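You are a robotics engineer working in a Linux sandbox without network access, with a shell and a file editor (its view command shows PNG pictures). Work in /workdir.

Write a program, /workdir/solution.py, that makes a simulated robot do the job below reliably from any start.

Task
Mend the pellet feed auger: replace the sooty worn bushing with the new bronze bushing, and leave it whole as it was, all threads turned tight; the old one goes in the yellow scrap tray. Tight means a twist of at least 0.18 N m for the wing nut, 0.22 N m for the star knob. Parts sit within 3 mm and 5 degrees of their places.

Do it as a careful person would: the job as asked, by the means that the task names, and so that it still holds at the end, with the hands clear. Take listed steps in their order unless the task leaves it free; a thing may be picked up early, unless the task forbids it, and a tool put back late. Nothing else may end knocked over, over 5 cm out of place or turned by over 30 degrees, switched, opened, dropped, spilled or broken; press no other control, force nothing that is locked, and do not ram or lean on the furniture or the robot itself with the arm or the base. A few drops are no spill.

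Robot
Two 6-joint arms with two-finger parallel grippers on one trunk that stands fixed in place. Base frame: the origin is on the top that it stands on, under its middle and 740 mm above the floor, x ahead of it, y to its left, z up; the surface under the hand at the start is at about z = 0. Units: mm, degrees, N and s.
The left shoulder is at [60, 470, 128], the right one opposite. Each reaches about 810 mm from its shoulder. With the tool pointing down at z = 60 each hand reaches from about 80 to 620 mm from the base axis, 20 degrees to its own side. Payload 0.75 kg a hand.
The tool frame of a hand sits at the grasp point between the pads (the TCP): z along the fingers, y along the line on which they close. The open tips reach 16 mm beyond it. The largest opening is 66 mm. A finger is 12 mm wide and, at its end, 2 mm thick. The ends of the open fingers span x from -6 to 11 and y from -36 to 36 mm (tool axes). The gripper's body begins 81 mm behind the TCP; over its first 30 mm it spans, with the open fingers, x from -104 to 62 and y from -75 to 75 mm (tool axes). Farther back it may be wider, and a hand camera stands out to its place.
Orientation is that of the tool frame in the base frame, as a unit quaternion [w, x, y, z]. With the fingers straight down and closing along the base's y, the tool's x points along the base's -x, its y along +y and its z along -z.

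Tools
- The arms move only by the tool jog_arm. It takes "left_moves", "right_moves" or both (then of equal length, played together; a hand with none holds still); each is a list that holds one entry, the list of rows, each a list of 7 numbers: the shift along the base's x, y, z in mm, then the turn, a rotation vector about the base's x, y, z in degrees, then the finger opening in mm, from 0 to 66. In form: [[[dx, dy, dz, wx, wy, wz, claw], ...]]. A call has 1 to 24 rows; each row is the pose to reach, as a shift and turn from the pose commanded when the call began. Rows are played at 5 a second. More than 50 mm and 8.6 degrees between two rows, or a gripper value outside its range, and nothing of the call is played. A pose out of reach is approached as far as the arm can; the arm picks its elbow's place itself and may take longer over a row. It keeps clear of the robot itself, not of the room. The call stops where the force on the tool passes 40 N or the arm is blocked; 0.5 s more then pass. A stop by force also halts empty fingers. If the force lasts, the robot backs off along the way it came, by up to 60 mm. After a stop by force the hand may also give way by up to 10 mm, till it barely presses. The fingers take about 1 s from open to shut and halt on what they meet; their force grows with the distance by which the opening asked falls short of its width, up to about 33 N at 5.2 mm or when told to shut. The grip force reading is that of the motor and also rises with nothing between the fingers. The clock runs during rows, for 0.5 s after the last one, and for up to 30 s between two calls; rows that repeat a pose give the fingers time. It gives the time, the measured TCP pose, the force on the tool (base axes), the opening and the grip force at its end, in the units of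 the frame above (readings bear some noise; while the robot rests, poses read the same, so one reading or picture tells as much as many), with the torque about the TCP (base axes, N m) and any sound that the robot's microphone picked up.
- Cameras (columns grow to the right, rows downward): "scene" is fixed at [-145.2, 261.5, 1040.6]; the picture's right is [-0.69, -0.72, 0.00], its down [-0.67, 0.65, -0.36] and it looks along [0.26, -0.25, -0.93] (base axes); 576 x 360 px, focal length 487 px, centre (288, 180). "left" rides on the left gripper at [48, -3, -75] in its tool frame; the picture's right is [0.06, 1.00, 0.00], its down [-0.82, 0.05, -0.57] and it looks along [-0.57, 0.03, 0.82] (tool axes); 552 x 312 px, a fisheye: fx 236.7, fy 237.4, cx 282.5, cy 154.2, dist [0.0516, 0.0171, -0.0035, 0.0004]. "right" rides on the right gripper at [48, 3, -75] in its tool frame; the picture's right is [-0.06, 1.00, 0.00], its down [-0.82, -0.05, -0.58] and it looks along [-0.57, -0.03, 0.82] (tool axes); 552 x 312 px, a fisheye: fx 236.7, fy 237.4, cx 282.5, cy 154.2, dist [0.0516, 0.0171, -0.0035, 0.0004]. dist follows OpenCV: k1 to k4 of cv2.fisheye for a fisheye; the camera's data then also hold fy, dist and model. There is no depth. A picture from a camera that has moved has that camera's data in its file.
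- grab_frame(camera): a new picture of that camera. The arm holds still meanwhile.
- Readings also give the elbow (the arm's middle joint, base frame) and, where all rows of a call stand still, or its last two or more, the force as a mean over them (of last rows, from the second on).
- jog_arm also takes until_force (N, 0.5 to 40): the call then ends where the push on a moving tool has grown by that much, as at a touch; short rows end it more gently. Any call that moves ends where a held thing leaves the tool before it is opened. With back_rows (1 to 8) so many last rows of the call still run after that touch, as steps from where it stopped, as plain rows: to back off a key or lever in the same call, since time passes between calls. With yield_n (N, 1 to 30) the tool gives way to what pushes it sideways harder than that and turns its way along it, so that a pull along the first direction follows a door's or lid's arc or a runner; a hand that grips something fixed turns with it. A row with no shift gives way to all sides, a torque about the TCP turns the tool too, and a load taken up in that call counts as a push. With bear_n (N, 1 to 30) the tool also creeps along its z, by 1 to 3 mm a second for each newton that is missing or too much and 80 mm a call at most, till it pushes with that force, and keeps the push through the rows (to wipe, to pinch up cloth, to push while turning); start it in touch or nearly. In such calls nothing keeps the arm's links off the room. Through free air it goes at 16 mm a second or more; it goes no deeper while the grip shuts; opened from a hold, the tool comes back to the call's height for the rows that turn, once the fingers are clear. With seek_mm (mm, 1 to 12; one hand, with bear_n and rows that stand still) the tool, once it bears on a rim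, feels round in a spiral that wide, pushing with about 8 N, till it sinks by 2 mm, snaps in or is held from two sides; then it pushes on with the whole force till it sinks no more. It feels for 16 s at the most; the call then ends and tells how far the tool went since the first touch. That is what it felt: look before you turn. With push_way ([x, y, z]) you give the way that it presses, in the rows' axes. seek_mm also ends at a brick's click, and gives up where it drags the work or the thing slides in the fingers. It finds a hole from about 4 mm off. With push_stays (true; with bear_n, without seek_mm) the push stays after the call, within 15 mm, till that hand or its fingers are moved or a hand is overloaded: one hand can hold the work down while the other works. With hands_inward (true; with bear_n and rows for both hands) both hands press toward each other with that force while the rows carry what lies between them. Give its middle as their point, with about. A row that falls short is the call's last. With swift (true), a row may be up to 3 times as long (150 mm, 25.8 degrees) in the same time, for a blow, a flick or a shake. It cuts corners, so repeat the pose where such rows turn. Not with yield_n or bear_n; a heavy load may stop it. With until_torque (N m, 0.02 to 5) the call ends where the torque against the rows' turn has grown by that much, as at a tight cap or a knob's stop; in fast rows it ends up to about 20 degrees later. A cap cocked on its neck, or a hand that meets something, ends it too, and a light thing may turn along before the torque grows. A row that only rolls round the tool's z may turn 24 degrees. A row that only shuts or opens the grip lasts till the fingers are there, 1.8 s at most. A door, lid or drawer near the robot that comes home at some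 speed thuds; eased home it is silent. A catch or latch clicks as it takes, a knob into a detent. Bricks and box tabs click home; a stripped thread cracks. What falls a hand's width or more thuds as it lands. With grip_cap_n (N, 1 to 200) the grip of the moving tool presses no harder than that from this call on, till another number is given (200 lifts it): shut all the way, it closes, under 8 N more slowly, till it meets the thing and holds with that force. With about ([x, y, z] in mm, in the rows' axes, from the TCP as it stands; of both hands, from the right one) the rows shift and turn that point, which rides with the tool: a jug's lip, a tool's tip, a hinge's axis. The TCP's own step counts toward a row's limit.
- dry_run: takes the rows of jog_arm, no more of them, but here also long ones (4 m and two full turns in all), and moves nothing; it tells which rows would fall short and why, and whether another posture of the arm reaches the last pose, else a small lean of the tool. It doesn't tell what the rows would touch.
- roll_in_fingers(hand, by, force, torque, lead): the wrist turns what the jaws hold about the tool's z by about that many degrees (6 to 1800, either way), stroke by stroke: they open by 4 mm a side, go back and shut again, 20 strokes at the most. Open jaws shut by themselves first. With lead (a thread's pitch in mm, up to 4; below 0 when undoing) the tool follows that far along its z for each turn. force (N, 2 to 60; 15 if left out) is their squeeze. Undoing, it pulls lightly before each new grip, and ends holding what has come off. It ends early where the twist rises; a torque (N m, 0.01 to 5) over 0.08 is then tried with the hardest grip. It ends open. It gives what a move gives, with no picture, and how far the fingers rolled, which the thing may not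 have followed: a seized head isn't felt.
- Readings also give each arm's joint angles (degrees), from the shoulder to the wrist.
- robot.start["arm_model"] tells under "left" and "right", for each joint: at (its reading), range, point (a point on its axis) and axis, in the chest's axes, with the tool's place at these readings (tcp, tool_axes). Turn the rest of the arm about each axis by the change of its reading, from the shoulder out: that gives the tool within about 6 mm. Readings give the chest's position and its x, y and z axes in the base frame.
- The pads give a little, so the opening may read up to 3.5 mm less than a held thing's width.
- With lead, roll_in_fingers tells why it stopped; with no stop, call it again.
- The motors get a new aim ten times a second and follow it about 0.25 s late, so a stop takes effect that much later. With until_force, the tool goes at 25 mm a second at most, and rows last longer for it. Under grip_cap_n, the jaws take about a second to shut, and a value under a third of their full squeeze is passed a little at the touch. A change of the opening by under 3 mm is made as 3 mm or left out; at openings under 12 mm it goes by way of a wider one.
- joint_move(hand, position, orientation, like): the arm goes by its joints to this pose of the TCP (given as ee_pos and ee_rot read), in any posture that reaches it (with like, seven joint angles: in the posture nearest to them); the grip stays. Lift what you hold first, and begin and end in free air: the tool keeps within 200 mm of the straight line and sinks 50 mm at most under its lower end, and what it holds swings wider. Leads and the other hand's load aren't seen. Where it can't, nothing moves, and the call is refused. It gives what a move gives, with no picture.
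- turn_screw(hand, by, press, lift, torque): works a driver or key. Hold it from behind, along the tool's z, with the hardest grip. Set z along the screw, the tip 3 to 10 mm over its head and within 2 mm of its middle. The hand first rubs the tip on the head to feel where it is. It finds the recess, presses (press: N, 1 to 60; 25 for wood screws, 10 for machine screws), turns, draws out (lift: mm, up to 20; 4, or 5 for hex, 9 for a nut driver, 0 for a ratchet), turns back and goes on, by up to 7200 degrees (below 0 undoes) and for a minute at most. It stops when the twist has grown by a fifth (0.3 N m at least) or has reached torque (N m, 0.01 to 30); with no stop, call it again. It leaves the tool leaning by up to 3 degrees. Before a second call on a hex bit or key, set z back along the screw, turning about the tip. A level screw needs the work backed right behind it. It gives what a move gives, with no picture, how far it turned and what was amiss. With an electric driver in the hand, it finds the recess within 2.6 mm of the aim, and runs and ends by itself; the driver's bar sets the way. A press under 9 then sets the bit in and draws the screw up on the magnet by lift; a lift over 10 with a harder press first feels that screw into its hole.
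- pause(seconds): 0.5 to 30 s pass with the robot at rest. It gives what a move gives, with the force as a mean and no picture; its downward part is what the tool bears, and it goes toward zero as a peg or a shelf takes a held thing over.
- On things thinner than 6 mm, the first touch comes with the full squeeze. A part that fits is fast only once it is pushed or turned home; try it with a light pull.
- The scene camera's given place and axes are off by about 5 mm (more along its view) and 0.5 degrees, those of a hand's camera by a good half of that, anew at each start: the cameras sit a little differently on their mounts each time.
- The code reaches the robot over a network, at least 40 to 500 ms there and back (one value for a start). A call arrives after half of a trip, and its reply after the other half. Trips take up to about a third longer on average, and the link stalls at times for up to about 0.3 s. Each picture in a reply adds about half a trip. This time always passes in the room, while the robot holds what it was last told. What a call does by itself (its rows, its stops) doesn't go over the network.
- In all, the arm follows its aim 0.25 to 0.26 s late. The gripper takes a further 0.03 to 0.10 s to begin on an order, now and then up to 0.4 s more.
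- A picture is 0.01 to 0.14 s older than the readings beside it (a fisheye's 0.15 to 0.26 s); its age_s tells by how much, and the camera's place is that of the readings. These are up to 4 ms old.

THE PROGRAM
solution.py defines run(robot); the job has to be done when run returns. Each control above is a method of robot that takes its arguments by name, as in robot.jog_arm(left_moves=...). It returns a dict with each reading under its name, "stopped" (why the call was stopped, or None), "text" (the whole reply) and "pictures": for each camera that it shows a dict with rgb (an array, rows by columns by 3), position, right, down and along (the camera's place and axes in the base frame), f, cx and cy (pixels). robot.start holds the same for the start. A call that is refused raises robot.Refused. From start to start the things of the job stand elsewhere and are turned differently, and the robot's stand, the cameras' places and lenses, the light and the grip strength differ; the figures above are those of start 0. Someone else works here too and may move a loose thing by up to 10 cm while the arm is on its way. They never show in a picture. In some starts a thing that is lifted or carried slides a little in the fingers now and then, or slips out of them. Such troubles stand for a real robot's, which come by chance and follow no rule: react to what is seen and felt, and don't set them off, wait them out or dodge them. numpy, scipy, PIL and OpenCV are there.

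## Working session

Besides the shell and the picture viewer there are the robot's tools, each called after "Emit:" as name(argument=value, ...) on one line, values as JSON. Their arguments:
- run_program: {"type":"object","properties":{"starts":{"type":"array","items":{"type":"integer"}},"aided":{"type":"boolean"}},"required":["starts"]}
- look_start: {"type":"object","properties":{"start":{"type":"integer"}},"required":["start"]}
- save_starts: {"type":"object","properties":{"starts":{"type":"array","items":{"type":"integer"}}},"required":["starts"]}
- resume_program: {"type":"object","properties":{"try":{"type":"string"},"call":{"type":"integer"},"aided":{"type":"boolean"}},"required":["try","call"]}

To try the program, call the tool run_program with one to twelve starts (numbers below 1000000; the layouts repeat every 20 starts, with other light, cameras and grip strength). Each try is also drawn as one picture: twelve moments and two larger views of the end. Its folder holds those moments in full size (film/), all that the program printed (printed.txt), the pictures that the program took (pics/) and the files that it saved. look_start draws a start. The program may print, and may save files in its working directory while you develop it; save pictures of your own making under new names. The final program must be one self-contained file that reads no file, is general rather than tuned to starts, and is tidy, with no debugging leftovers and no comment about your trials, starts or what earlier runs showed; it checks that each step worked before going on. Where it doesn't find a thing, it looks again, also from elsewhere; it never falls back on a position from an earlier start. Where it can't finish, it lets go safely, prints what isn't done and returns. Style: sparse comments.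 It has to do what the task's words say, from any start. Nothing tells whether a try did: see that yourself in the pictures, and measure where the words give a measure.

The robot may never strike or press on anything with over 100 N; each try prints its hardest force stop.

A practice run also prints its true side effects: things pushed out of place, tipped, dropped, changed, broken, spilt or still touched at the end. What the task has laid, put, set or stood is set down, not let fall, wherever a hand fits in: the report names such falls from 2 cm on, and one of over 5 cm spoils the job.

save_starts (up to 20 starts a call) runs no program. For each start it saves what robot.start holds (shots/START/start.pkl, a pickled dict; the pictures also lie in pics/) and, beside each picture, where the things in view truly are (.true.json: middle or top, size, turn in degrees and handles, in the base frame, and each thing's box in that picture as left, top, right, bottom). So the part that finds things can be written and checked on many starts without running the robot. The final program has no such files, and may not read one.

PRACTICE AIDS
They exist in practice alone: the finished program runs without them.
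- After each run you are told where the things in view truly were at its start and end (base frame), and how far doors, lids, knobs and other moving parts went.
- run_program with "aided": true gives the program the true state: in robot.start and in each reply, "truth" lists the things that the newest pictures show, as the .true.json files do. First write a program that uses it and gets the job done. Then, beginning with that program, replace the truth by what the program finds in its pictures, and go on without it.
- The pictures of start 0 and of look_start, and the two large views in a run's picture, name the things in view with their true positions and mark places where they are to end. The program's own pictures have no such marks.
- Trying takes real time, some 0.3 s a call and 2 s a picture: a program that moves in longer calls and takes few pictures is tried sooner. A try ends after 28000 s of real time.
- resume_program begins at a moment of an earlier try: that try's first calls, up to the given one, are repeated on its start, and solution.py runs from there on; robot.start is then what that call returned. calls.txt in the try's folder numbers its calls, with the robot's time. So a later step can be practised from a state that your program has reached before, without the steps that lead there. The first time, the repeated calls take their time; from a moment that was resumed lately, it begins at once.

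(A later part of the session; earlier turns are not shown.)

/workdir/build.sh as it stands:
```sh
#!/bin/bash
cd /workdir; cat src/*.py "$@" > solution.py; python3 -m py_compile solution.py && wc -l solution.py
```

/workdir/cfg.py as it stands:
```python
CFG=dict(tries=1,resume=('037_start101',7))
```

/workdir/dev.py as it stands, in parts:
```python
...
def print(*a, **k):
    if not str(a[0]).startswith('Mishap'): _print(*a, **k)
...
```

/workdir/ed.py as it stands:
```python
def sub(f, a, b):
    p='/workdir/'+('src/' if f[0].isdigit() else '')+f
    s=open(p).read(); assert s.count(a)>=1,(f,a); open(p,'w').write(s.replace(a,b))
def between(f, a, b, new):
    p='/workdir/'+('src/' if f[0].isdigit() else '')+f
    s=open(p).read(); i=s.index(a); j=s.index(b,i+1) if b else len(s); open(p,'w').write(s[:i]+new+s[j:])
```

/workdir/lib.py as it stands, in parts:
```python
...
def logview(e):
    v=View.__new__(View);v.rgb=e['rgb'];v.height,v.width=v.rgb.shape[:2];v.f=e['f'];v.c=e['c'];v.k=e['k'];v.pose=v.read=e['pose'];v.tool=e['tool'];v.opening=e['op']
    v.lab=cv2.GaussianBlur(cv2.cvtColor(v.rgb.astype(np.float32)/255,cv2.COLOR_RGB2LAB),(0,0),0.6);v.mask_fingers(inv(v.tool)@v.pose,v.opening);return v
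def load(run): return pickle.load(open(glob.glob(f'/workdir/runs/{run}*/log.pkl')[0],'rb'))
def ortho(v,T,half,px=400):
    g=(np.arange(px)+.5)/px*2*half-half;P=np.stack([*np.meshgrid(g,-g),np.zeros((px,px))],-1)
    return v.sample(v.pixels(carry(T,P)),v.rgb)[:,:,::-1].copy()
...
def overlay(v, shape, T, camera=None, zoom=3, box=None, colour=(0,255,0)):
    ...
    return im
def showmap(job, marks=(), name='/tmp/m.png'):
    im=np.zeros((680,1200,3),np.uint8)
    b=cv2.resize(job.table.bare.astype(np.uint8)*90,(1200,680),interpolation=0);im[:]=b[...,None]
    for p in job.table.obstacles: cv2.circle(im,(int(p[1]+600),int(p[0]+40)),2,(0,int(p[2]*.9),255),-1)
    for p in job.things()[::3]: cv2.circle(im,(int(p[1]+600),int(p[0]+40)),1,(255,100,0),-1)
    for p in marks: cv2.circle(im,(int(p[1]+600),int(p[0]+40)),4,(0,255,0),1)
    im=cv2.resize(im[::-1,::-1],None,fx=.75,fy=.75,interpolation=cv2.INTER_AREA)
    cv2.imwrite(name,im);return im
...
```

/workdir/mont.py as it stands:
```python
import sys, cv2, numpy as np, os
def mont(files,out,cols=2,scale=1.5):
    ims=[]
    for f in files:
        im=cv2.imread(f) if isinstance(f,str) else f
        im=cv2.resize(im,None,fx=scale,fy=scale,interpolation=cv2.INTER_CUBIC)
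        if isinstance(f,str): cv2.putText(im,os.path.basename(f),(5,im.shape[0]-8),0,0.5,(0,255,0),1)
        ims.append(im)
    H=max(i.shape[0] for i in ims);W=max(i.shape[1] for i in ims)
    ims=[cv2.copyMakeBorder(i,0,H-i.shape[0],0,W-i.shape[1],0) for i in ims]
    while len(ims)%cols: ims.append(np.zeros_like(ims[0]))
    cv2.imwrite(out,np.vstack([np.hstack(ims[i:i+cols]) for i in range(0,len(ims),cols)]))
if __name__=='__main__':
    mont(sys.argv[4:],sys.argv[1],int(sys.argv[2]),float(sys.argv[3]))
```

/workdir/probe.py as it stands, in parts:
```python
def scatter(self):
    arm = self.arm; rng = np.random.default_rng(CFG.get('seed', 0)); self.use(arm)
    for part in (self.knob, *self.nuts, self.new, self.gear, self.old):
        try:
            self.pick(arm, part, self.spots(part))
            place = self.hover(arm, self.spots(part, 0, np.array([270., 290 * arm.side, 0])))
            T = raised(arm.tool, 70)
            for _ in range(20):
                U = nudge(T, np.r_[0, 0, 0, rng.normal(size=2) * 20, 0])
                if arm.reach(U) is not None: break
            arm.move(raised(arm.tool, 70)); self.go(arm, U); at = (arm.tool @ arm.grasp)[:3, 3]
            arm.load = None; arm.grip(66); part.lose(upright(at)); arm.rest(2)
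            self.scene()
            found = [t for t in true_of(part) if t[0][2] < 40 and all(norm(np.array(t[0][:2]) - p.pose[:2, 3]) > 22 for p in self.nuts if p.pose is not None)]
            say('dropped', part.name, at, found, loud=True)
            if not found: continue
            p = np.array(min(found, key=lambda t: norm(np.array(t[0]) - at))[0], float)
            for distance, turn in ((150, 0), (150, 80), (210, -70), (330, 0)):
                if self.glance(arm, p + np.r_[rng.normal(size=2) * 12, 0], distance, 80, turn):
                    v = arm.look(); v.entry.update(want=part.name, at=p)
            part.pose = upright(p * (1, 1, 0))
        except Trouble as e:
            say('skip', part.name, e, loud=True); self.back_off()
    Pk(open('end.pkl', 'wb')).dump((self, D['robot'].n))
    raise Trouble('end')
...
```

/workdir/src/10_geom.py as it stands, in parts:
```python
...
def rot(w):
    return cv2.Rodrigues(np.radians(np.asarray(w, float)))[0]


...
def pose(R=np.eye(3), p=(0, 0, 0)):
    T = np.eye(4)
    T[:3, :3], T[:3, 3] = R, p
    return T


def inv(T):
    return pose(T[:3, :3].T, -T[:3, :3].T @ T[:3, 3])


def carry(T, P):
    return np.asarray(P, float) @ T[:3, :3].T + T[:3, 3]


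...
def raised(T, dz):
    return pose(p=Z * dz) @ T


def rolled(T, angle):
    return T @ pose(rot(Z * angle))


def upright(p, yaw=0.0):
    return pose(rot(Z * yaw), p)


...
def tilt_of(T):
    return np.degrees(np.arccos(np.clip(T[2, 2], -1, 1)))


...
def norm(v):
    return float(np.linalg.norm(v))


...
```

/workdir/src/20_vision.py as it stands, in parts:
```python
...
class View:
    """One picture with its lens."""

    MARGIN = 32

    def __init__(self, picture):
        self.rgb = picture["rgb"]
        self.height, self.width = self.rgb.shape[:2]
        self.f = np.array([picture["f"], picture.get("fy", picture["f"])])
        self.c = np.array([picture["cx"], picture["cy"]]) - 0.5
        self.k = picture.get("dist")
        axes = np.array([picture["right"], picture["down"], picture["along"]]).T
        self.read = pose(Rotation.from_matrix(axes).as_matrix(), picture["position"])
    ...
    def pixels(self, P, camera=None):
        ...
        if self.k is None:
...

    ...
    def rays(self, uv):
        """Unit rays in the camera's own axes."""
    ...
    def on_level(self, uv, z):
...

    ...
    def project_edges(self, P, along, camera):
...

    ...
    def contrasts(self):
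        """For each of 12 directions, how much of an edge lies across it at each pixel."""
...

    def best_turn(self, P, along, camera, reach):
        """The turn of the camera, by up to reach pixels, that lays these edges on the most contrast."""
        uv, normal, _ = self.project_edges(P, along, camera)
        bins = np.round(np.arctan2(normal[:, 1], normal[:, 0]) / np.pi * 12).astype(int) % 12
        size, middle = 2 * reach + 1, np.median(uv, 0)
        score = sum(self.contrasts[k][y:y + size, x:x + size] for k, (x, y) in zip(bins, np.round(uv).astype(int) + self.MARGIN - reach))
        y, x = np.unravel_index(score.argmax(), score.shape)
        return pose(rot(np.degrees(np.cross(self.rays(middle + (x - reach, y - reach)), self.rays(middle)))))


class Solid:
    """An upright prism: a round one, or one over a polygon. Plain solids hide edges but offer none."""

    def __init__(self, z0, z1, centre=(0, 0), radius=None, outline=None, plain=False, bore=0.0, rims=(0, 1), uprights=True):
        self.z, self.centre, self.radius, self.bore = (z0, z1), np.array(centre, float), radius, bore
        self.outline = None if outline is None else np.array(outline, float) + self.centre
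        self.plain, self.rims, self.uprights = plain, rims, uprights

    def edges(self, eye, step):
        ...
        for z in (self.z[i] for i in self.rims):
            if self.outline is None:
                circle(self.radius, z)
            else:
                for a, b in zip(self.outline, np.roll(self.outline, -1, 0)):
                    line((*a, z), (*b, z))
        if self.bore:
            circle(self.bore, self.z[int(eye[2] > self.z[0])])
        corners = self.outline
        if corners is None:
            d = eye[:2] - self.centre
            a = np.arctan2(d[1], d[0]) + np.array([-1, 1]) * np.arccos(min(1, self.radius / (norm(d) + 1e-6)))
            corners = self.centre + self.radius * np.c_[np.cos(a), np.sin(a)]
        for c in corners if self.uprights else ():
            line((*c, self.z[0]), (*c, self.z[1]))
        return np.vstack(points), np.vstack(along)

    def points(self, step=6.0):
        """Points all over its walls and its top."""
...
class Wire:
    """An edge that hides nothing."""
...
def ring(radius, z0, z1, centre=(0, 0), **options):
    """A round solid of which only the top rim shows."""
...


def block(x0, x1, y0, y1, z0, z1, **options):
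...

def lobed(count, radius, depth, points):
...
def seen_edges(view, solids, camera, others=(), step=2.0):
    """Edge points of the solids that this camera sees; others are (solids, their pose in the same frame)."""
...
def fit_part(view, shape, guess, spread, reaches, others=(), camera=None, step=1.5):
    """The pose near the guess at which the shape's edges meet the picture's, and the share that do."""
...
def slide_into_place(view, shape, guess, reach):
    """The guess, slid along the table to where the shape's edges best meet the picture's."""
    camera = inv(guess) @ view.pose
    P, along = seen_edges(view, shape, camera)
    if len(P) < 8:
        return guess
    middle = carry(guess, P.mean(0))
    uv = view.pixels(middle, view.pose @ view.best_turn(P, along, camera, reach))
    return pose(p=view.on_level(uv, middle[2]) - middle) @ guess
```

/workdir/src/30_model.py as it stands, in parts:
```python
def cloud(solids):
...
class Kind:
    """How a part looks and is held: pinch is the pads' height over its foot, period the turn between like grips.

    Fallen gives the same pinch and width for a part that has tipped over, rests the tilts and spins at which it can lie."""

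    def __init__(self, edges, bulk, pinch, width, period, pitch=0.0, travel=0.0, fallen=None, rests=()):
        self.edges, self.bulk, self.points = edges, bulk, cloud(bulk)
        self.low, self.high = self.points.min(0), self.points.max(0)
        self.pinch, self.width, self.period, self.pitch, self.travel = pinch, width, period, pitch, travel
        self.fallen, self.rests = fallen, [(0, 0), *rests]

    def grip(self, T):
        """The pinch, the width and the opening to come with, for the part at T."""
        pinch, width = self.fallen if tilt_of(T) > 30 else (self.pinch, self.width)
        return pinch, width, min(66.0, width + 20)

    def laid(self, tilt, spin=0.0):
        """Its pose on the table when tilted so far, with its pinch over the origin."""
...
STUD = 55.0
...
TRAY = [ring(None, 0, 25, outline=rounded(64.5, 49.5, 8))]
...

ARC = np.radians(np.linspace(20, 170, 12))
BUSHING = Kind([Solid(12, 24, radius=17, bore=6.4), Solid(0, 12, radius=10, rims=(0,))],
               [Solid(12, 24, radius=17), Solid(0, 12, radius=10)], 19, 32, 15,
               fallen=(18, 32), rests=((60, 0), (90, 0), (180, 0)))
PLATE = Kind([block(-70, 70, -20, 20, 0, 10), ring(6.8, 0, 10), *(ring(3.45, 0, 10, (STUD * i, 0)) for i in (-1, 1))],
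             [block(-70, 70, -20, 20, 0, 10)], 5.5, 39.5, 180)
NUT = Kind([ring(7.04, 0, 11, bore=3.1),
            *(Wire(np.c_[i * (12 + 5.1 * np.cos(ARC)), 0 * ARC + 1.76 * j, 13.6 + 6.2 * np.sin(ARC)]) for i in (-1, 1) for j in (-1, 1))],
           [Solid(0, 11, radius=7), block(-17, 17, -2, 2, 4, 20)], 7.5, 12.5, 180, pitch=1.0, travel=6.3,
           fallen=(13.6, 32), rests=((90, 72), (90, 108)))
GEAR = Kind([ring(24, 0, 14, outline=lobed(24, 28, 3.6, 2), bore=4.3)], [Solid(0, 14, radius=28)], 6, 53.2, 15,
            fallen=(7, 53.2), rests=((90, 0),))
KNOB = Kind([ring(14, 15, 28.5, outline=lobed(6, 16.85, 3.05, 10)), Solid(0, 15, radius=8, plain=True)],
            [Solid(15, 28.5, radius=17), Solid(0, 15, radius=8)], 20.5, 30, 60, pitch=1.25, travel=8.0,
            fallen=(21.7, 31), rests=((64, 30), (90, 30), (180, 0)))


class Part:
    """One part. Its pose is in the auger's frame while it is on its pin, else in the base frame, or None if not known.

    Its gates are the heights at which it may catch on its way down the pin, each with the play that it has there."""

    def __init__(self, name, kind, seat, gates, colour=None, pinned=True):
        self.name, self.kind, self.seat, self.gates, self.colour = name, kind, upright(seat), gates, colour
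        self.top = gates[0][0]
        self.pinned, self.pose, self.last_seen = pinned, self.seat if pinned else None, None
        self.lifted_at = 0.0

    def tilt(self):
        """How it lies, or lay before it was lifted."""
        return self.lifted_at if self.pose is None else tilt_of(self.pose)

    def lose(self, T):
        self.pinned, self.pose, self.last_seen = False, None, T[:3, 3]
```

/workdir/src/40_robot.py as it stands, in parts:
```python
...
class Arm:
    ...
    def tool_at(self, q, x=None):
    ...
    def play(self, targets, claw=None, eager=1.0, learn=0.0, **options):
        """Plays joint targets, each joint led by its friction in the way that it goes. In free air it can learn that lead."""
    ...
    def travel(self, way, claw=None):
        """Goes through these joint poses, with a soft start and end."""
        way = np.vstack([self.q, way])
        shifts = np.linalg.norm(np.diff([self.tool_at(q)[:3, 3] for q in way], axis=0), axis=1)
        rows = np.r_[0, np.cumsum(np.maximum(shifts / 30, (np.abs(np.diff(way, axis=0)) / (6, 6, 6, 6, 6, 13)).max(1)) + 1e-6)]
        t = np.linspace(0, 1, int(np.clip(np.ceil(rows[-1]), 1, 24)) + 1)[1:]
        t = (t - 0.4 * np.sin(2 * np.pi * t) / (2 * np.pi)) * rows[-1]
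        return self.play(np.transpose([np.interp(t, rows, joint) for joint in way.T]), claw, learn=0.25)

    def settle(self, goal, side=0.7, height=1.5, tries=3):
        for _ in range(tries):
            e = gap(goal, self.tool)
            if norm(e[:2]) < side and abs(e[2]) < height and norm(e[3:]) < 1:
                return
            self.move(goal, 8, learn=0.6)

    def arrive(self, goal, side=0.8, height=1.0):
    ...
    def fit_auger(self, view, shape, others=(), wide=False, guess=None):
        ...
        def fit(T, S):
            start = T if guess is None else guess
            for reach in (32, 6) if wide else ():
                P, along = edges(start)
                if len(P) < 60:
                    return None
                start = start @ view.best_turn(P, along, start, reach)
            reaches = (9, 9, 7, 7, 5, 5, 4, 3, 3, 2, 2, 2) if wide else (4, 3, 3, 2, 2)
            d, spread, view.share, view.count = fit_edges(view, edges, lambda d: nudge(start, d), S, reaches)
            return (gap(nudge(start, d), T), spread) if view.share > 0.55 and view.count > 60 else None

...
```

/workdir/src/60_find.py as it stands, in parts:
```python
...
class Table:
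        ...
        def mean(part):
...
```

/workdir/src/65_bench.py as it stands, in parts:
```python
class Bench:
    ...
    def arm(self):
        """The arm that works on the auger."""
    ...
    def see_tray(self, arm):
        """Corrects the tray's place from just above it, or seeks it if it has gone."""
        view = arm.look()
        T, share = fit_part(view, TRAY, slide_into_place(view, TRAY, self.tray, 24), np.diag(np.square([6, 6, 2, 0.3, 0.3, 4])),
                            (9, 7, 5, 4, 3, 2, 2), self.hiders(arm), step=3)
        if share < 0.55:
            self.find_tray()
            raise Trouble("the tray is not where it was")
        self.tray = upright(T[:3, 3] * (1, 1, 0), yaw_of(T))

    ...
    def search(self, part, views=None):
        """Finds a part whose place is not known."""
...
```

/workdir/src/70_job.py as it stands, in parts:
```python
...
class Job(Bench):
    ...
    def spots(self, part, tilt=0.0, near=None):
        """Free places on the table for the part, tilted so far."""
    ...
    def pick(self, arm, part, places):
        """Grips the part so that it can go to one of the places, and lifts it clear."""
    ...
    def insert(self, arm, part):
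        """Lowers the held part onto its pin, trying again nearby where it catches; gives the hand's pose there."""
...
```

```bash
cd /workdir && cat > a.py <<'E'
from ed import *
between('40_robot.py','        shifts = np.linalg.norm(np.diff([self.tool_at','    def settle','''        shifts = np.linalg.norm(np.diff([self.tool_at(q)[:3, 3] for q in way], axis=0), axis=1)
        turns = np.abs(np.diff(way, axis=0))
        rows = np.r_[0, np.cumsum(np.c_[shifts / 30, turns / (6, 6, 6, 6, 6, 13), turns.sum(1) / 17].max(1) + 1e-6)]
        t = np.linspace(0, 1, int(np.ceil(rows[-1])) + 1)[1:]
        t = (t - 0.4 * np.sin(2 * np.pi * t) / (2 * np.pi)) * rows[-1]
        targets = np.transpose([np.interp(t, rows, joint) for joint in way.T])
        for first in range(0, len(targets), 24):
            reply = self.play(targets[first:first + 24], claw, learn=0.25)
            if reply["stopped"]:
                break
        return reply

''')
sub('probe.py',"            self.pick(arm, part, self.spots(part))\n","            try: self.pick(arm, part, self.spots(part))\n            except Trouble: self.search(part); self.pick(arm, part, self.spots(part))\n")
sub('probe.py',"T = raised(arm.tool, 70)","T = raised(arm.tool, 100)")
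sub('probe.py',"(self.knob, *self.nuts, self.new, self.gear, self.old)","(self.knob, *self.nuts, self.new, self.gear)")
E
python3 a.py; echo "CFG=dict(tries=1,seed=1,resume=('037_start101',7))" > cfg.py; ./build.sh dev.py probe.py
```

```text
1991 solution.py
```

Emit:
resume_program(try="037_start101", call=308, aided=true)

```text
start 101: the program ran to its end; ended at 766 s after 161 calls; force stops 1, the hardest at 40 N; side effects: none; picture: runs/041_start101/film.png
truly, at the start (base frame, mm): new bronze bushing middle [286.0, -25.0, 12.0], turned 1.0 degrees; retainer plate middle [115.0, -110.0, 111.0], turned 90.0 degrees; drive gear middle [115.0, -110.0, 143.0], turned 90.0 degrees; wing nut middle [115.0, -165.0, 126.0], turned 90.0 degrees; wing nut middle [115.0, -55.0, 126.0], turned 90.0 degrees; star knob middle [115.0, -110.0, 164.0], turned 90.0 degrees; yellow scrap tray inside top [120.0, 180.0, 4.0], turned 90.0 degrees
truly, at the end (base frame, mm): new bronze bushing middle [415.0, -207.0, 12.0], turned -158.0 degrees; retainer plate middle [321.0, -348.0, 5.0], turned -91.0 degrees; drive gear middle [158.0, -378.0, 7.0], turned 112.0 degrees; wing nut middle [237.0, -188.0, 7.0], turned 66.0 degrees; wing nut middle [227.0, -168.0, 7.0], turned 3.0 degrees; star knob middle [209.0, -211.0, 15.0], turned -40.0 degrees; sooty worn bushing middle [120.0, 179.0, 16.0], turned 23.0 degrees; yellow scrap tray inside top [120.0, 180.0, 4.0], turned 90.0 degrees
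334 562s dropped star knob [ 312.6 -192.8  141.1] [([209.0, -211.0, 15.0], -40.0, 90)]
371 623s skip first wing nut no way to grip the first wing nut
387 650s dropped second wing nut [ 295.8 -199.7  133.7] [([237.0, -188.0, 7.0], 66.0, 94), ([227.0, -168.0, 7.0], 3.0, 90)]
418 695s dropped new bushing [ 344.5 -198.9  136.7] [([415.0, -207.0, 12.0], -158.0, 180)]
454 748s dropped drive gear [ 212.8 -318.3  137.5] [([158.0, -378.0, 7.0], 112.0, 180)]
468 766s MISHAP 7 end
468 766s FAILED 7 fit the new bushing Trouble('gave up')
real 138 s, cpu 28 s
```

```bash
cd /workdir && echo "CFG=dict(tries=1,seed=2,resume=('037_start105',7))" > cfg.py
```

```text
(no output)
```

Emit:
resume_program(try="037_start105", call=303, aided=true)

```text
start 105: the program ran to its end; ended at 729 s after 163 calls; force stops 0; side effects: none; picture: runs/042_start105/film.png
truly, at the start (base frame, mm): new bronze bushing middle [117.0, 107.0, 12.0], turned 124.0 degrees; retainer plate middle [285.0, 110.0, 111.0], turned -90.0 degrees; drive gear middle [285.0, 110.0, 143.0], turned -90.0 degrees; wing nut middle [285.0, 165.0, 126.0], turned -90.0 degrees; wing nut middle [285.0, 55.0, 126.0], turned -90.0 degrees; star knob middle [285.0, 110.0, 164.0], turned -90.0 degrees; yellow scrap tray inside top [231.0, -97.0, 4.0], turned 95.0 degrees; leaflet middle [549.0, 212.0, 133.0], turned -79.0 degrees
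truly, at the end (base frame, mm): new bronze bushing middle [184.0, 294.0, 12.0], turned -77.0 degrees; retainer plate middle [315.0, 496.0, 5.0], turned 0.0 degrees; drive gear middle [300.0, 378.0, 7.0], turned -31.0 degrees; wing nut middle [174.0, 374.0, 7.0], turned 97.0 degrees; wing nut middle [228.0, 393.0, 10.0], turned 8.0 degrees; star knob middle [355.0, 278.0, 14.0], turned 86.0 degrees; sooty worn bushing middle [228.0, -59.0, 16.0], turned -130.0 degrees; yellow scrap tray inside top [231.0, -97.0, 4.0], turned 95.0 degrees; leaflet middle [549.0, 212.0, 133.0], turned -79.0 degrees
323 523s dropped star knob [323.9 282.7 135.1] [([355.0, 278.0, 14.0], 86.0, 69)]
356 581s dropped first wing nut [202.8 266.5 137.2] [([174.0, 374.0, 7.0], 97.0, 90)]
388 623s dropped second wing nut [257.1 305.4 135.3] [([228.0, 393.0, 10.0], 8.0, 0)]
418 666s dropped new bushing [258.4 287.8 137.1] [([184.0, 294.0, 12.0], -77.0, 180)]
448 707s dropped drive gear [311.6 380.8 138.4] [([300.0, 378.0, 7.0], -31.0, 0)]
465 728s MISHAP 7 end
465 728s FAILED 7 fit the new bushing Trouble('gave up')
real 127 s, cpu 21 s
```

```bash
cd /workdir && echo "CFG=dict(tries=1,seed=3,resume=('037_start114',7))" > cfg.py
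```

```text
(no output)
```

Emit:
resume_program(try="037_start114", call=329, aided=true)

```text
start 114: the program ran to its end; ended at 819 s after 143 calls; force stops 0; side effects: none; picture: runs/043_start114/film.png
truly, at the start (base frame, mm): new bronze bushing middle [129.0, 98.0, 12.0], turned -89.0 degrees; retainer plate middle [235.0, 60.0, 111.0], turned -90.0 degrees; drive gear middle [235.0, 60.0, 143.0], turned -90.0 degrees; wing nut middle [235.0, 115.0, 126.0], turned -90.0 degrees; wing nut middle [235.0, 5.0, 126.0], turned -90.0 degrees; star knob middle [235.0, 60.0, 164.0], turned -90.0 degrees; yellow scrap tray inside top [166.0, -105.0, 4.0], turned -121.0 degrees; leaflet middle [434.0, 33.0, 133.0], turned -106.0 degrees
truly, at the end (base frame, mm): new bronze bushing middle [308.0, 268.0, 12.0], turned -134.0 degrees; retainer plate middle [320.0, 409.0, 5.0], turned -28.0 degrees; drive gear middle [220.0, 307.0, 7.0], turned -56.0 degrees; wing nut middle [312.0, 355.0, 7.0], turned -49.0 degrees; wing nut middle [191.0, 384.0, 10.0], turned -50.0 degrees; star knob middle [355.0, 285.0, 15.0], turned 156.0 degrees; sooty worn bushing middle [185.0, -100.0, 16.0], turned -135.0 degrees; yellow scrap tray inside top [166.0, -105.0, 4.0], turned -121.0 degrees; leaflet middle [434.0, 33.0, 133.0], turned -106.0 degrees
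346 598s dropped star knob [267.5 242.5 138.1] [([355.0, 285.0, 15.0], 156.0, 180)]
381 657s dropped first wing nut [279.2 243.8 133.5] [([312.0, 355.0, 7.0], -49.0, 90)]
405 697s skip second wing nut no way to grip the second wing nut
424 743s dropped new bushing [247.5 279.4 135.8] [([308.0, 268.0, 12.0], -134.0, 180)]
458 798s dropped drive gear [217.6 300.9 134. ] [([220.0, 307.0, 7.0], -56.0, 0)]
471 818s MISHAP 7 end
471 818s FAILED 7 fit the new bushing Trouble('gave up')
real 129 s, cpu 21 s
```

```bash
cd /workdir && cat > a.py <<'E'
from lib import *
ims=[]
for run in ('040','041','042','043'):
    for i,e in enumerate(load(run)):
        if 'want' in e and 'gear' not in e['want']:
            v=logview(e);d=norm(v.pose[:3,3]-e['at'])
            tl=[t['tilt'] for t in e['truth'] if 'centre' in t and norm(np.array(t['centre'])-e['at'])<2]
            if d>260 or not tl or tl[0]<20: continue
            c=v.pixels(e['at']).astype(int);r=52
            im=cv2.copyMakeBorder(e['rgb'][:,:,::-1],r,r,r,r,0)[c[1]:c[1]+2*r,c[0]:c[0]+2*r];im=cv2.resize(im,(170,170),interpolation=cv2.INTER_CUBIC)
            cv2.putText(im,'%s/%d t%d'%(run,i,tl[0]),(2,12),0,.42,(0,0,255));ims.append(im)
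ims+=[0*ims[0]]*(-len(ims)%9)
cv2.imwrite('/tmp/m.png',np.vstack([np.hstack(ims[i:i+9]) for i in range(0,len(ims),9)]))
E
python3 a.py; grep -B3 -A2 "40 N" runs/041_start101/trace.txt | sed 's/  */ /g' | cut -c1-170;  grep -B6 -A2 "40 N" runs/037_start117/trace.txt | sed 's/  */ /g' | cut -c1-170
```

```text
440 729s mv [ 220.4 -360. 17.3] y43 t6 err [-1.4 -1.3 0.2 -0.4 0.2 -1.3] op 65.30 F [-15.1 -9.6 21.4] tw -0.31
441 730s mv [ 220.4 -359.9 17.2] y42 t6 err [-1.4 -1.3 0.1 -0.1 0.3 -2.3] op 65.30 F [-13.6 -9. 17.1] tw -0.47
442 731s mv [ 220.5 -360.1 17.1] y42 t6 err [-1.3 -1.4 -0. -0.3 0.2 -2.2] op 64.90 F [-19. -11. 24.5] tw -0.56
443 732s ! jog_arm ['stopped in row 1 (right hand): the force on the tool passed its limit at 40 N (the readings are from after the stop); ']
443 732s shut drive gear 55.80
444 734s mv [ 222.8 -359.3 53.8] y43 t6 err [ 1. -0.9 1.5 -0.2 -0. 0.2] op 51.30 F [ 1.7 -0.9 -8.3] tw 0.05
727 1250s pic 102 part drive gear [210.8 431. -1.6] y1 t0 moved [ 0.8 1.4 0.3 -0. 0. 5.1] n 6 share 0.97 [([212.0, 430.0, 7.0], 0.0, 0)]
728 1253s mv [213.7 429.8 17.1] y-15 t18 err [-0.7 -0.3 1.3 -0.1 -0.2 -0.6] op 65.80 F [ 3.5 1.8 19. ] tw -0.20
729 1254s mv [213.9 429.8 17. ] y-15 t18 err [-0.5 -0.3 1.2 -0.3 0.5 -0.7] op 65.80 F [-12. 3. 21.1] tw -0.19
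730 1254s mv [213.9 429.8 17. ] y-15 t18 err [-0.5 -0.3 1.2 -0.3 0.5 -0.7] op 65.80 F [ 1.8 -1. 21.2] tw -0.18
731 1255s mv [213.8 429.8 17. ] y-15 t18 err [-0.6 -0.3 1.2 -0.3 0.1 -0.7] op 65.80 F [-0.3 0.1 21.7] tw -0.22
732 1256s mv [213.8 429.8 17. ] y-15 t18 err [-0.6 -0.3 1.2 -0.3 0.1 -0.7] op 65.80 F [-6.7 1.7 27.7] tw -0.28
733 1257s ! jog_arm ['stopped in row 1 (left hand): the force on the tool passed its limit at 40 N (the readings are from after the stop); ']
733 1257s shut drive gear 56.30
734 1259s mv [213. 427.8 52.4] y-15 t18 err [-0.5 -0.9 0.3 0. 0.2 0.2] op 51.40 F [-0.6 1.1 -7.9] tw 0.01
```

View /tmp/m.png

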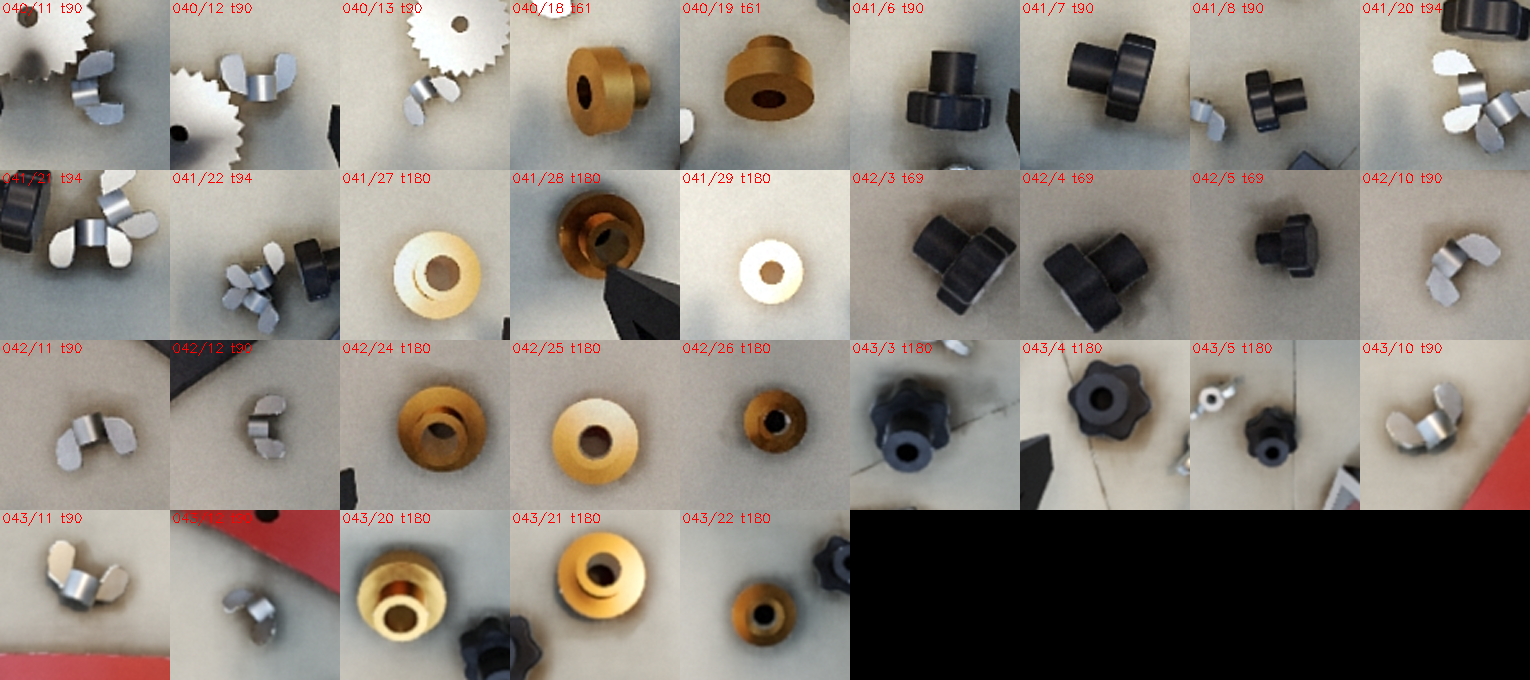

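```bash
cd /workdir && cat > a.py <<'E'
from lib import *
ims=[]
for run,i in (('040',12),('040',11),('042',11),('043',11)):
    e=load(run)[i];v=logview(e)
    yaw=[t['yaw'] for t in e['truth'] if 'centre' in t and norm(np.array(t['centre'])-e['at'])<2][0]
    im=ortho(v,upright(e['at'],yaw),30,360)
    for k in range(0,360,30): im[k,::3]=(0,255,0);im[::3,k]=(0,255,0)
    ims.append(im)
cv2.imwrite('/tmp/m.png',np.hstack(ims))
E
python3 a.py; for f in runs/03[37]*/trace.txt; do grep -B1 -e "shut retainer" -e "shut drive" $f | awk '/ mv /{match($0,/F \[[^]]*\]/); f=substr($0,RSTART+3,RLENGTH-4); n=split(f,a," "); z=a[n]} /shut/{printf "%s:%s ", substr($4,1,3), z}'; echo; done
```

```text
dri: dri: ret: ret: dri: 
dri:1.4 ret:4.5 ret:3.7 dri:0.1 
dri:-2.5 
dri:1.4 ret:-3.1 ret:1.3 dri:-2.6 
dri:4.5 
dri:3.6 ret:-0.3 ret:20.2 dri:10.1 
dri:3.2 ret:0.7 ret:-0.3 dri:3. 
dri:4.2 ret:-1.7 ret:1.3 dri:5.1 
dri:-0.7 ret:-2.1 ret:-4.2 dri:2.5 
dri:0.7 ret:4.9 ret:9.4 dri:9.4 
dri:-3.6 ret:-5.3 ret:2.5 dri:4.7 
```

View /tmp/m.png

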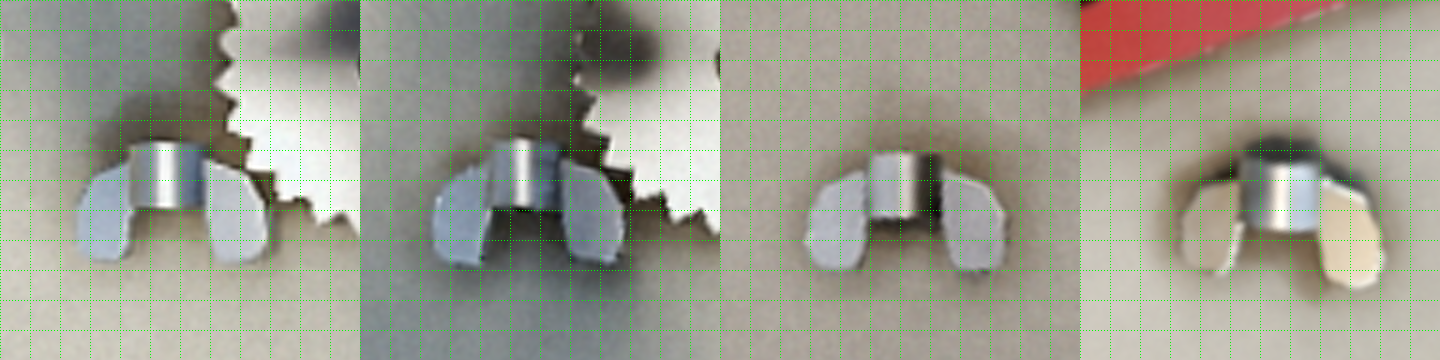

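```bash
cd /workdir && cp -r src old/src_037 && cat > a.py <<'E'
from ed import *
sub('20_vision.py','    MARGIN = 32\n','    MARGIN = 64\n')
between('20_vision.py','    def best_turn','class Solid','''    def best_turn(self, P, along, camera, reach):
        """The turn of the camera, by up to reach pixels, that lays these edges on the most contrast, and that contrast."""
        uv, normal, _ = self.project_edges(P, along, camera)
        bins = np.round(np.arctan2(normal[:, 1], normal[:, 0]) / np.pi * 12).astype(int) % 12
        size, middle = 2 * reach + 1, np.median(uv, 0)
        score = sum(self.contrasts[k][y:y + size, x:x + size] for k, (x, y) in zip(bins, np.round(uv).astype(int) + self.MARGIN - reach))
        y, x = np.unravel_index(score.argmax(), score.shape)
        return pose(rot(np.degrees(np.cross(self.rays(middle + (x - reach, y - reach)), self.rays(middle))))), score.max() / len(P)


''')
sub('20_vision.py','''        corners = self.outline
        if corners is None:
            d = eye[:2] - self.centre
            a = np.arctan2(d[1], d[0]) + np.array([-1, 1]) * np.arccos(min(1, self.radius / (norm(d) + 1e-6)))
            corners = self.centre + self.radius * np.c_[np.cos(a), np.sin(a)]
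''','''        corners = self.outline
        if corners is None:
            d = eye[:2] - self.centre
            a = np.arctan2(d[1], d[0]) + np.array([-1, 1]) * np.arccos(min(1, self.radius / (norm(d) + 1e-6)))
            corners = self.centre + self.radius * np.c_[np.cos(a), np.sin(a)]
        elif self.radius:
            facing = np.linalg.det(np.stack([np.roll(corners, -1, 0) - corners, eye[:2] - corners], 1)) > 0
            corners = corners[facing != np.roll(facing, 1)]
''')
sub('20_vision.py','''    """The guess, slid along the table to where the shape's edges best meet the picture's."""''','''    """The guess, slid along the table to where the shape's edges best meet the picture's, and their contrast there."""''')
sub('20_vision.py','''        return guess
    middle = carry(guess, P.mean(0))
    uv = view.pixels(middle, view.pose @ view.best_turn(P, along, camera, reach))
    return pose(p=view.on_level(uv, middle[2]) - middle) @ guess
''','''        return guess, 0.0
    middle, (turn, contrast) = carry(guess, P.mean(0)), view.best_turn(P, along, camera, reach)
    return pose(p=view.on_level(view.pixels(middle, view.pose @ turn), middle[2]) - middle) @ guess, contrast
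''')
sub('40_robot.py','view.best_turn(P, along, start, reach)','view.best_turn(P, along, start, reach)[0]')
sub('65_bench.py','slide_into_place(view, TRAY, self.tray, 24),','slide_into_place(view, TRAY, self.tray, 24)[0],')
between('30_model.py','    Fallen gives','    def grip','''    For a part that has tipped over, fallen gives the pinch and width, sides the edges, rests the tilts and spins."""

    def __init__(self, edges, bulk, pinch, width, period, pitch=0.0, travel=0.0, fallen=None, sides=None, rests=()):
        self.edges, self.bulk, self.points = edges, bulk, cloud(bulk)
        self.low, self.high = self.points.min(0), self.points.max(0)
        self.pinch, self.width, self.period, self.pitch, self.travel = pinch, width, period, pitch, travel
        self.fallen, self.sides, self.rests = fallen, sides or edges, [(0, 0), *rests]

    def shape(self, tilt):
        return self.sides if tilt > 30 else self.edges

''')
between('30_model.py','ARC = np','class Part','''ARC = np.radians(np.linspace(20, 170, 12))
WING = np.array([(7.3, 3.3), (14, 6.5), (17, 12.5), (16.5, 17.5), (14, 19.7), (9.5, 19.7), (7.3, 17.5), (6.7, 11)])
WING = np.vstack([np.linspace(a, b, 3, endpoint=False) for a, b in zip(WING, WING[1:])])
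BUSHING = Kind([Solid(12, 24, radius=17, bore=6.4), Solid(0, 12, radius=10, bore=6.4, rims=(0,))],
               [Solid(12, 24, radius=17), Solid(0, 12, radius=10)], 19, 32, 15,
               fallen=(18, 32), rests=((60, 0), (90, 0), (180, 0)))
PLATE = Kind([block(-70, 70, -20, 20, 0, 10), ring(6.8, 0, 10), *(ring(3.45, 0, 10, (STUD * i, 0)) for i in (-1, 1))],
             [block(-70, 70, -20, 20, 0, 10)], 6.5, 39.5, 180)
NUT = Kind([ring(7.04, 0, 11, bore=3.1),
            *(Wire(np.c_[i * (12 + 5.1 * np.cos(ARC)), 0 * ARC + 1.76 * j, 13.6 + 6.2 * np.sin(ARC)]) for i in (-1, 1) for j in (-1, 1))],
           [Solid(0, 11, radius=7), block(-17, 17, -2, 2, 4, 20)], 7.5, 12.5, 180, pitch=1.0, travel=6.3,
           fallen=(13.6, 32), rests=((90, 72), (90, 90), (90, 108)),
           sides=[Solid(0, 11, radius=6.6), *(Wire(np.insert(WING * (i, 1), 1, 0, 1)) for i in (-1, 1))])
GEAR = Kind([ring(24, 0, 14, outline=lobed(24, 28, 3.6, 2), bore=4.3)], [Solid(0, 14, radius=28)], 7.5, 53.2, 15,
            fallen=(7, 53.2), sides=[Solid(0, 14, radius=24, outline=lobed(24, 28, 3.6, 2), bore=4.3)], rests=((90, 0),))
KNOB = Kind([ring(14, 15, 28.5, outline=lobed(6, 16.85, 3.05, 10)), Solid(0, 15, radius=8, plain=True)],
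            [Solid(15, 28.5, radius=17), Solid(0, 15, radius=8)], 20.5, 30, 60, pitch=1.25, travel=8.0,
            fallen=(21.7, 31), rests=((68, 30), (90, 30), (180, 0)),
            sides=[Solid(15, 28.5, radius=15, outline=lobed(6, 16.85, 3.05, 10)), Solid(0, 15, radius=8, rims=(0,))])


''')
E
python3 a.py; cat > t8.py <<'E'
from lib import *
import time
KINDS={'knob':KNOB,'nut':NUT,'bushing':BUSHING,'gear':GEAR,'plate':PLATE}
def rests(kind,T):
    return [rolled(T, yaw) @ kind.laid(tilt, spin) for tilt, spin in kind.rests
            for yaw in (range(0, kind.period, 15) if tilt in (0,180) else range(0, 360, 15))]
def locate(view,kind,T,n=3):
    slid=[slide_into_place(view,kind.shape(tilt_of(G)),G,56) for G in rests(kind,T)]
    slid.sort(key=lambda s:-s[1]);out=[]
    for tilt in sorted({t for t,_ in kind.rests}):
        best=[]
        for G,c in [s for s in slid if abs(tilt_of(s[0])-tilt)<1][:n]:
            F,share=fit_part(view,kind.shape(tilt),G,np.diag(np.square([2,2,1.5,.01,.01,6])),(5,4,3,2,2))
            cam=inv(F)@view.pose;P,al=seen_edges(view,kind.shape(tilt),cam,(),1.5)
            best.append((share,c,len(P),tilt,F))
        out.append(max(best,key=lambda b:b[0]))
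    return out
if __name__=='__main__':
  ims=[];rng=np.random.default_rng(0)
  for run in ('040','041','042','043'):
    for i,e in enumerate(load(run)):
        if 'want' in e:
            v=logview(e);d=norm(v.pose[:3,3]-e['at'])
            tl=[t['tilt'] for t in e['truth'] if 'centre' in t and norm(np.array(t['centre'])-e['at'])<2]
            if d>260 or not tl: continue
            kind=KINDS[e['want'].split()[-1]];t0=time.time()
            out=locate(v,kind,upright(e['at']*(1,1,0)+np.r_[rng.uniform(-18,18,2),0]))
            b=max(out,key=lambda b:b[0])
            print(run,i,e['want'].split()[-1],'t',tl[0],'d%.0f'%d,' | '.join('%d: %.2f c%.2f n%d e%.0f'%(t,s,c,n,norm((carry(F,Z*12)-e['at'])[:2])) for s,c,n,t,F in out),'' if abs(b[3]-tl[0])<10 else '  <<<')
            if tl[0]>20 and kind is not GEAR:
                im=cv2.resize(overlay(v,kind.shape(b[3]),b[4],zoom=2,box=42),(170,170));ims.append(im)
  ims+=[0*ims[0]]*(-len(ims)%9)
  cv2.imwrite('/tmp/m.png',np.vstack([np.hstack(ims[i:i+9]) for i in range(0,len(ims),9)]))
E
python3 t8.py
```

```text
040 4 nut t 0 d158 0: 0.92 c0.41 n89 e7 | 90: 0.43 c0.29 n96 e14 
040 5 nut t 0 d159 0: 0.96 c0.43 n89 e7 | 90: 0.39 c0.29 n95 e9 
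040 6 nut t 0 d214 0: 0.97 c0.38 n89 e8 | 90: 0.45 c0.28 n93 e10 
040 11 nut t 90 d166 0: 0.58 c0.31 n89 e14 | 90: 0.66 c0.38 n97 e7 
040 12 nut t 90 d165 0: 0.51 c0.32 n89 e12 | 90: 0.80 c0.41 n97 e6 
040 13 nut t 90 d211 0: 0.53 c0.51 n89 e75 | 90: 0.89 c0.37 n94 e7 
040 18 bushing t 61 d155 0: 0.31 c0.44 n97 e3 | 60: 0.95 c0.46 n178 e6 | 90: 0.36 c0.34 n199 e4 | 180: 0.36 c0.35 n138 e4 
040 19 bushing t 61 d156 0: 0.32 c0.41 n113 e2 | 60: 0.98 c0.53 n173 e5 | 90: 0.14 c0.31 n185 e58 | 180: 0.28 c0.32 n156 e3 
041 6 knob t 90 d156 0: 0.47 c0.34 n59 e8 | 68: 0.43 c0.31 n148 e7 | 90: 0.58 c0.36 n142 e6 | 180: 0.36 c0.29 n159 e43 
041 7 knob t 90 d154 0: 0.43 c0.29 n60 e3 | 68: 0.45 c0.29 n134 e9 | 90: 0.61 c0.39 n131 e6 | 180: 0.39 c0.31 n121 e5 
041 8 knob t 90 d212 0: 0.52 c0.38 n60 e8 | 68: 0.45 c0.34 n143 e5 | 90: 0.71 c0.38 n146 e7 | 180: 0.52 c0.30 n159 e11 
041 20 nut t 94 d160 0: 0.58 c0.34 n89 e12 | 90: 0.87 c0.46 n95 e5 
041 21 nut t 94 d162 0: 0.47 c0.36 n89 e12 | 90: 0.86 c0.50 n95 e4 
041 22 nut t 94 d215 0: 0.52 c0.33 n89 e12 | 90: 0.80 c0.43 n99 e6 
041 27 bushing t 180 d156 0: 0.64 c0.52 n120 e9 | 60: 0.40 c0.37 n169 e10 | 90: 0.35 c0.26 n175 e9 | 180: 0.83 c0.54 n177 e9 
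041 28 bushing t 180 d159 0: 0.47 c0.61 n136 e11 | 60: 0.36 c0.56 n146 e5 | 90: 0.39 c0.40 n171 e10 | 180: 0.91 c0.56 n185 e8 
041 29 bushing t 180 d215 0: 1.00 c0.59 n97 e9 | 60: 0.41 c0.36 n177 e13 | 90: 0.31 c0.27 n193 e8 | 180: 0.74 c0.48 n138 e9   <<<
041 34 gear t 180 d161 0: 0.44 c0.24 n162 e5 | 90: 0.33 c0.25 n340 e14   <<<
041 35 gear t 180 d171 0: 0.45 c0.27 n161 e3 | 90: 0.30 c0.26 n362 e4   <<<
041 36 gear t 180 d213 0: 0.47 c0.22 n162 e6 | 90: 0.43 c0.25 n316 e10   <<<
042 3 knob t 69 d147 0: 0.48 c0.35 n60 e6 | 68: 0.67 c0.34 n146 e6 | 90: 0.40 c0.31 n150 e5 | 180: 0.43 c0.31 n158 e8 
042 4 knob t 69 d139 0: 0.47 c0.38 n60 e2 | 68: 0.59 c0.31 n148 e5 | 90: 0.41 c0.29 n135 e13 | 180: 0.35 c0.27 n152 e10 
042 5 knob t 69 d211 0: 0.52 c0.35 n60 e9 | 68: 0.61 c0.33 n141 e6 | 90: 0.54 c0.29 n148 e5 | 180: 0.42 c0.29 n118 e11 
042 10 nut t 90 d160 0: 0.48 c0.38 n89 e37 | 90: 0.76 c0.39 n96 e8 
042 11 nut t 90 d159 0: 0.49 c0.36 n89 e37 | 90: 0.73 c0.41 n97 e8 
042 12 nut t 90 d212 0: 0.46 c0.30 n89 e41 | 90: 0.89 c0.33 n98 e7 
042 17 nut t 0 d156 0: 0.90 c0.41 n89 e6 | 90: 0.45 c0.29 n95 e9 
042 18 nut t 0 d157 0: 0.85 c0.35 n89 e6 | 90: 0.68 c0.41 n99 e51 
042 19 nut t 0 d212 0: 0.81 c0.34 n89 e6 | 90: 0.82 c0.41 n99 e51   <<<
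042 24 bushing t 180 d150 0: 0.34 c0.56 n143 e6 | 60: 0.37 c0.50 n163 e6 | 90: 0.35 c0.36 n183 e9 | 180: 0.86 c0.53 n200 e6 
042 25 bushing t 180 d155 0: 0.81 c0.61 n97 e6 | 60: 0.27 c0.42 n176 e2 | 90: 0.24 c0.29 n164 e10 | 180: 0.81 c0.54 n138 e6   <<<
042 26 bushing t 180 d210 0: 0.66 c0.65 n100 e6 | 60: 0.44 c0.46 n180 e7 | 90: 0.34 c0.36 n128 e9 | 180: 0.91 c0.55 n141 e5 
042 31 gear t 0 d158 0: 0.99 c0.35 n162 e7 | 90: 0.25 c0.20 n412 e9 
042 32 gear t 0 d160 0: 0.99 c0.43 n162 e7 | 90: 0.32 c0.22 n319 e44 
042 33 gear t 0 d210 0: 0.96 c0.34 n162 e6 | 90: 0.39 c0.23 n348 e9 
043 3 knob t 180 d149 0: 0.40 c0.39 n60 e14 | 68: 0.38 c0.37 n128 e5 | 90: 0.38 c0.32 n141 e10 | 180: 0.49 c0.37 n148 e10 
043 4 knob t 180 d150 0: 0.43 c0.49 n60 e9 | 68: 0.37 c0.33 n145 e11 | 90: 0.33 c0.30 n147 e9 | 180: 0.56 c0.47 n132 e10 
043 5 knob t 180 d220 0: 0.60 c0.53 n60 e3 | 68: 0.45 c0.43 n131 e12 | 90: 0.47 c0.35 n135 e10 | 180: 0.56 c0.52 n153 e11   <<<
043 10 nut t 90 d159 0: 0.47 c0.42 n81 e41 | 90: 0.76 c0.38 n95 e9 
043 11 nut t 90 d159 0: 0.53 c0.40 n89 e22 | 90: 0.78 c0.40 n97 e9 
043 12 nut t 90 d208 0: 0.42 c0.47 n88 e36 | 90: 0.85 c0.36 n96 e10 
043 20 bushing t 180 d151 0: 0.41 c0.57 n147 e11 | 60: 0.51 c0.55 n157 e12 | 90: 0.45 c0.44 n177 e9 | 180: 0.93 c0.63 n195 e10 
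043 21 bushing t 180 d155 0: 0.63 c0.69 n138 e9 | 60: 0.44 c0.51 n169 e11 | 90: 0.38 c0.36 n176 e14 | 180: 0.84 c0.63 n185 e9 
043 22 bushing t 180 d207 0: 0.43 c0.66 n97 e8 | 60: 0.38 c0.47 n180 e4 | 90: 0.45 c0.37 n192 e5 | 180: 0.93 c0.61 n138 e10 
043 27 gear t 0 d157 0: 0.98 c0.38 n162 e7 | 90: 0.26 c0.20 n398 e9 
043 28 gear t 0 d158 0: 1.00 c0.41 n162 e7 | 90: 0.22 c0.23 n399 e4 
043 29 gear t 0 d209 0: 0.91 c0.32 n162 e8 | 90: 0.32 c0.27 n331 e11 
```

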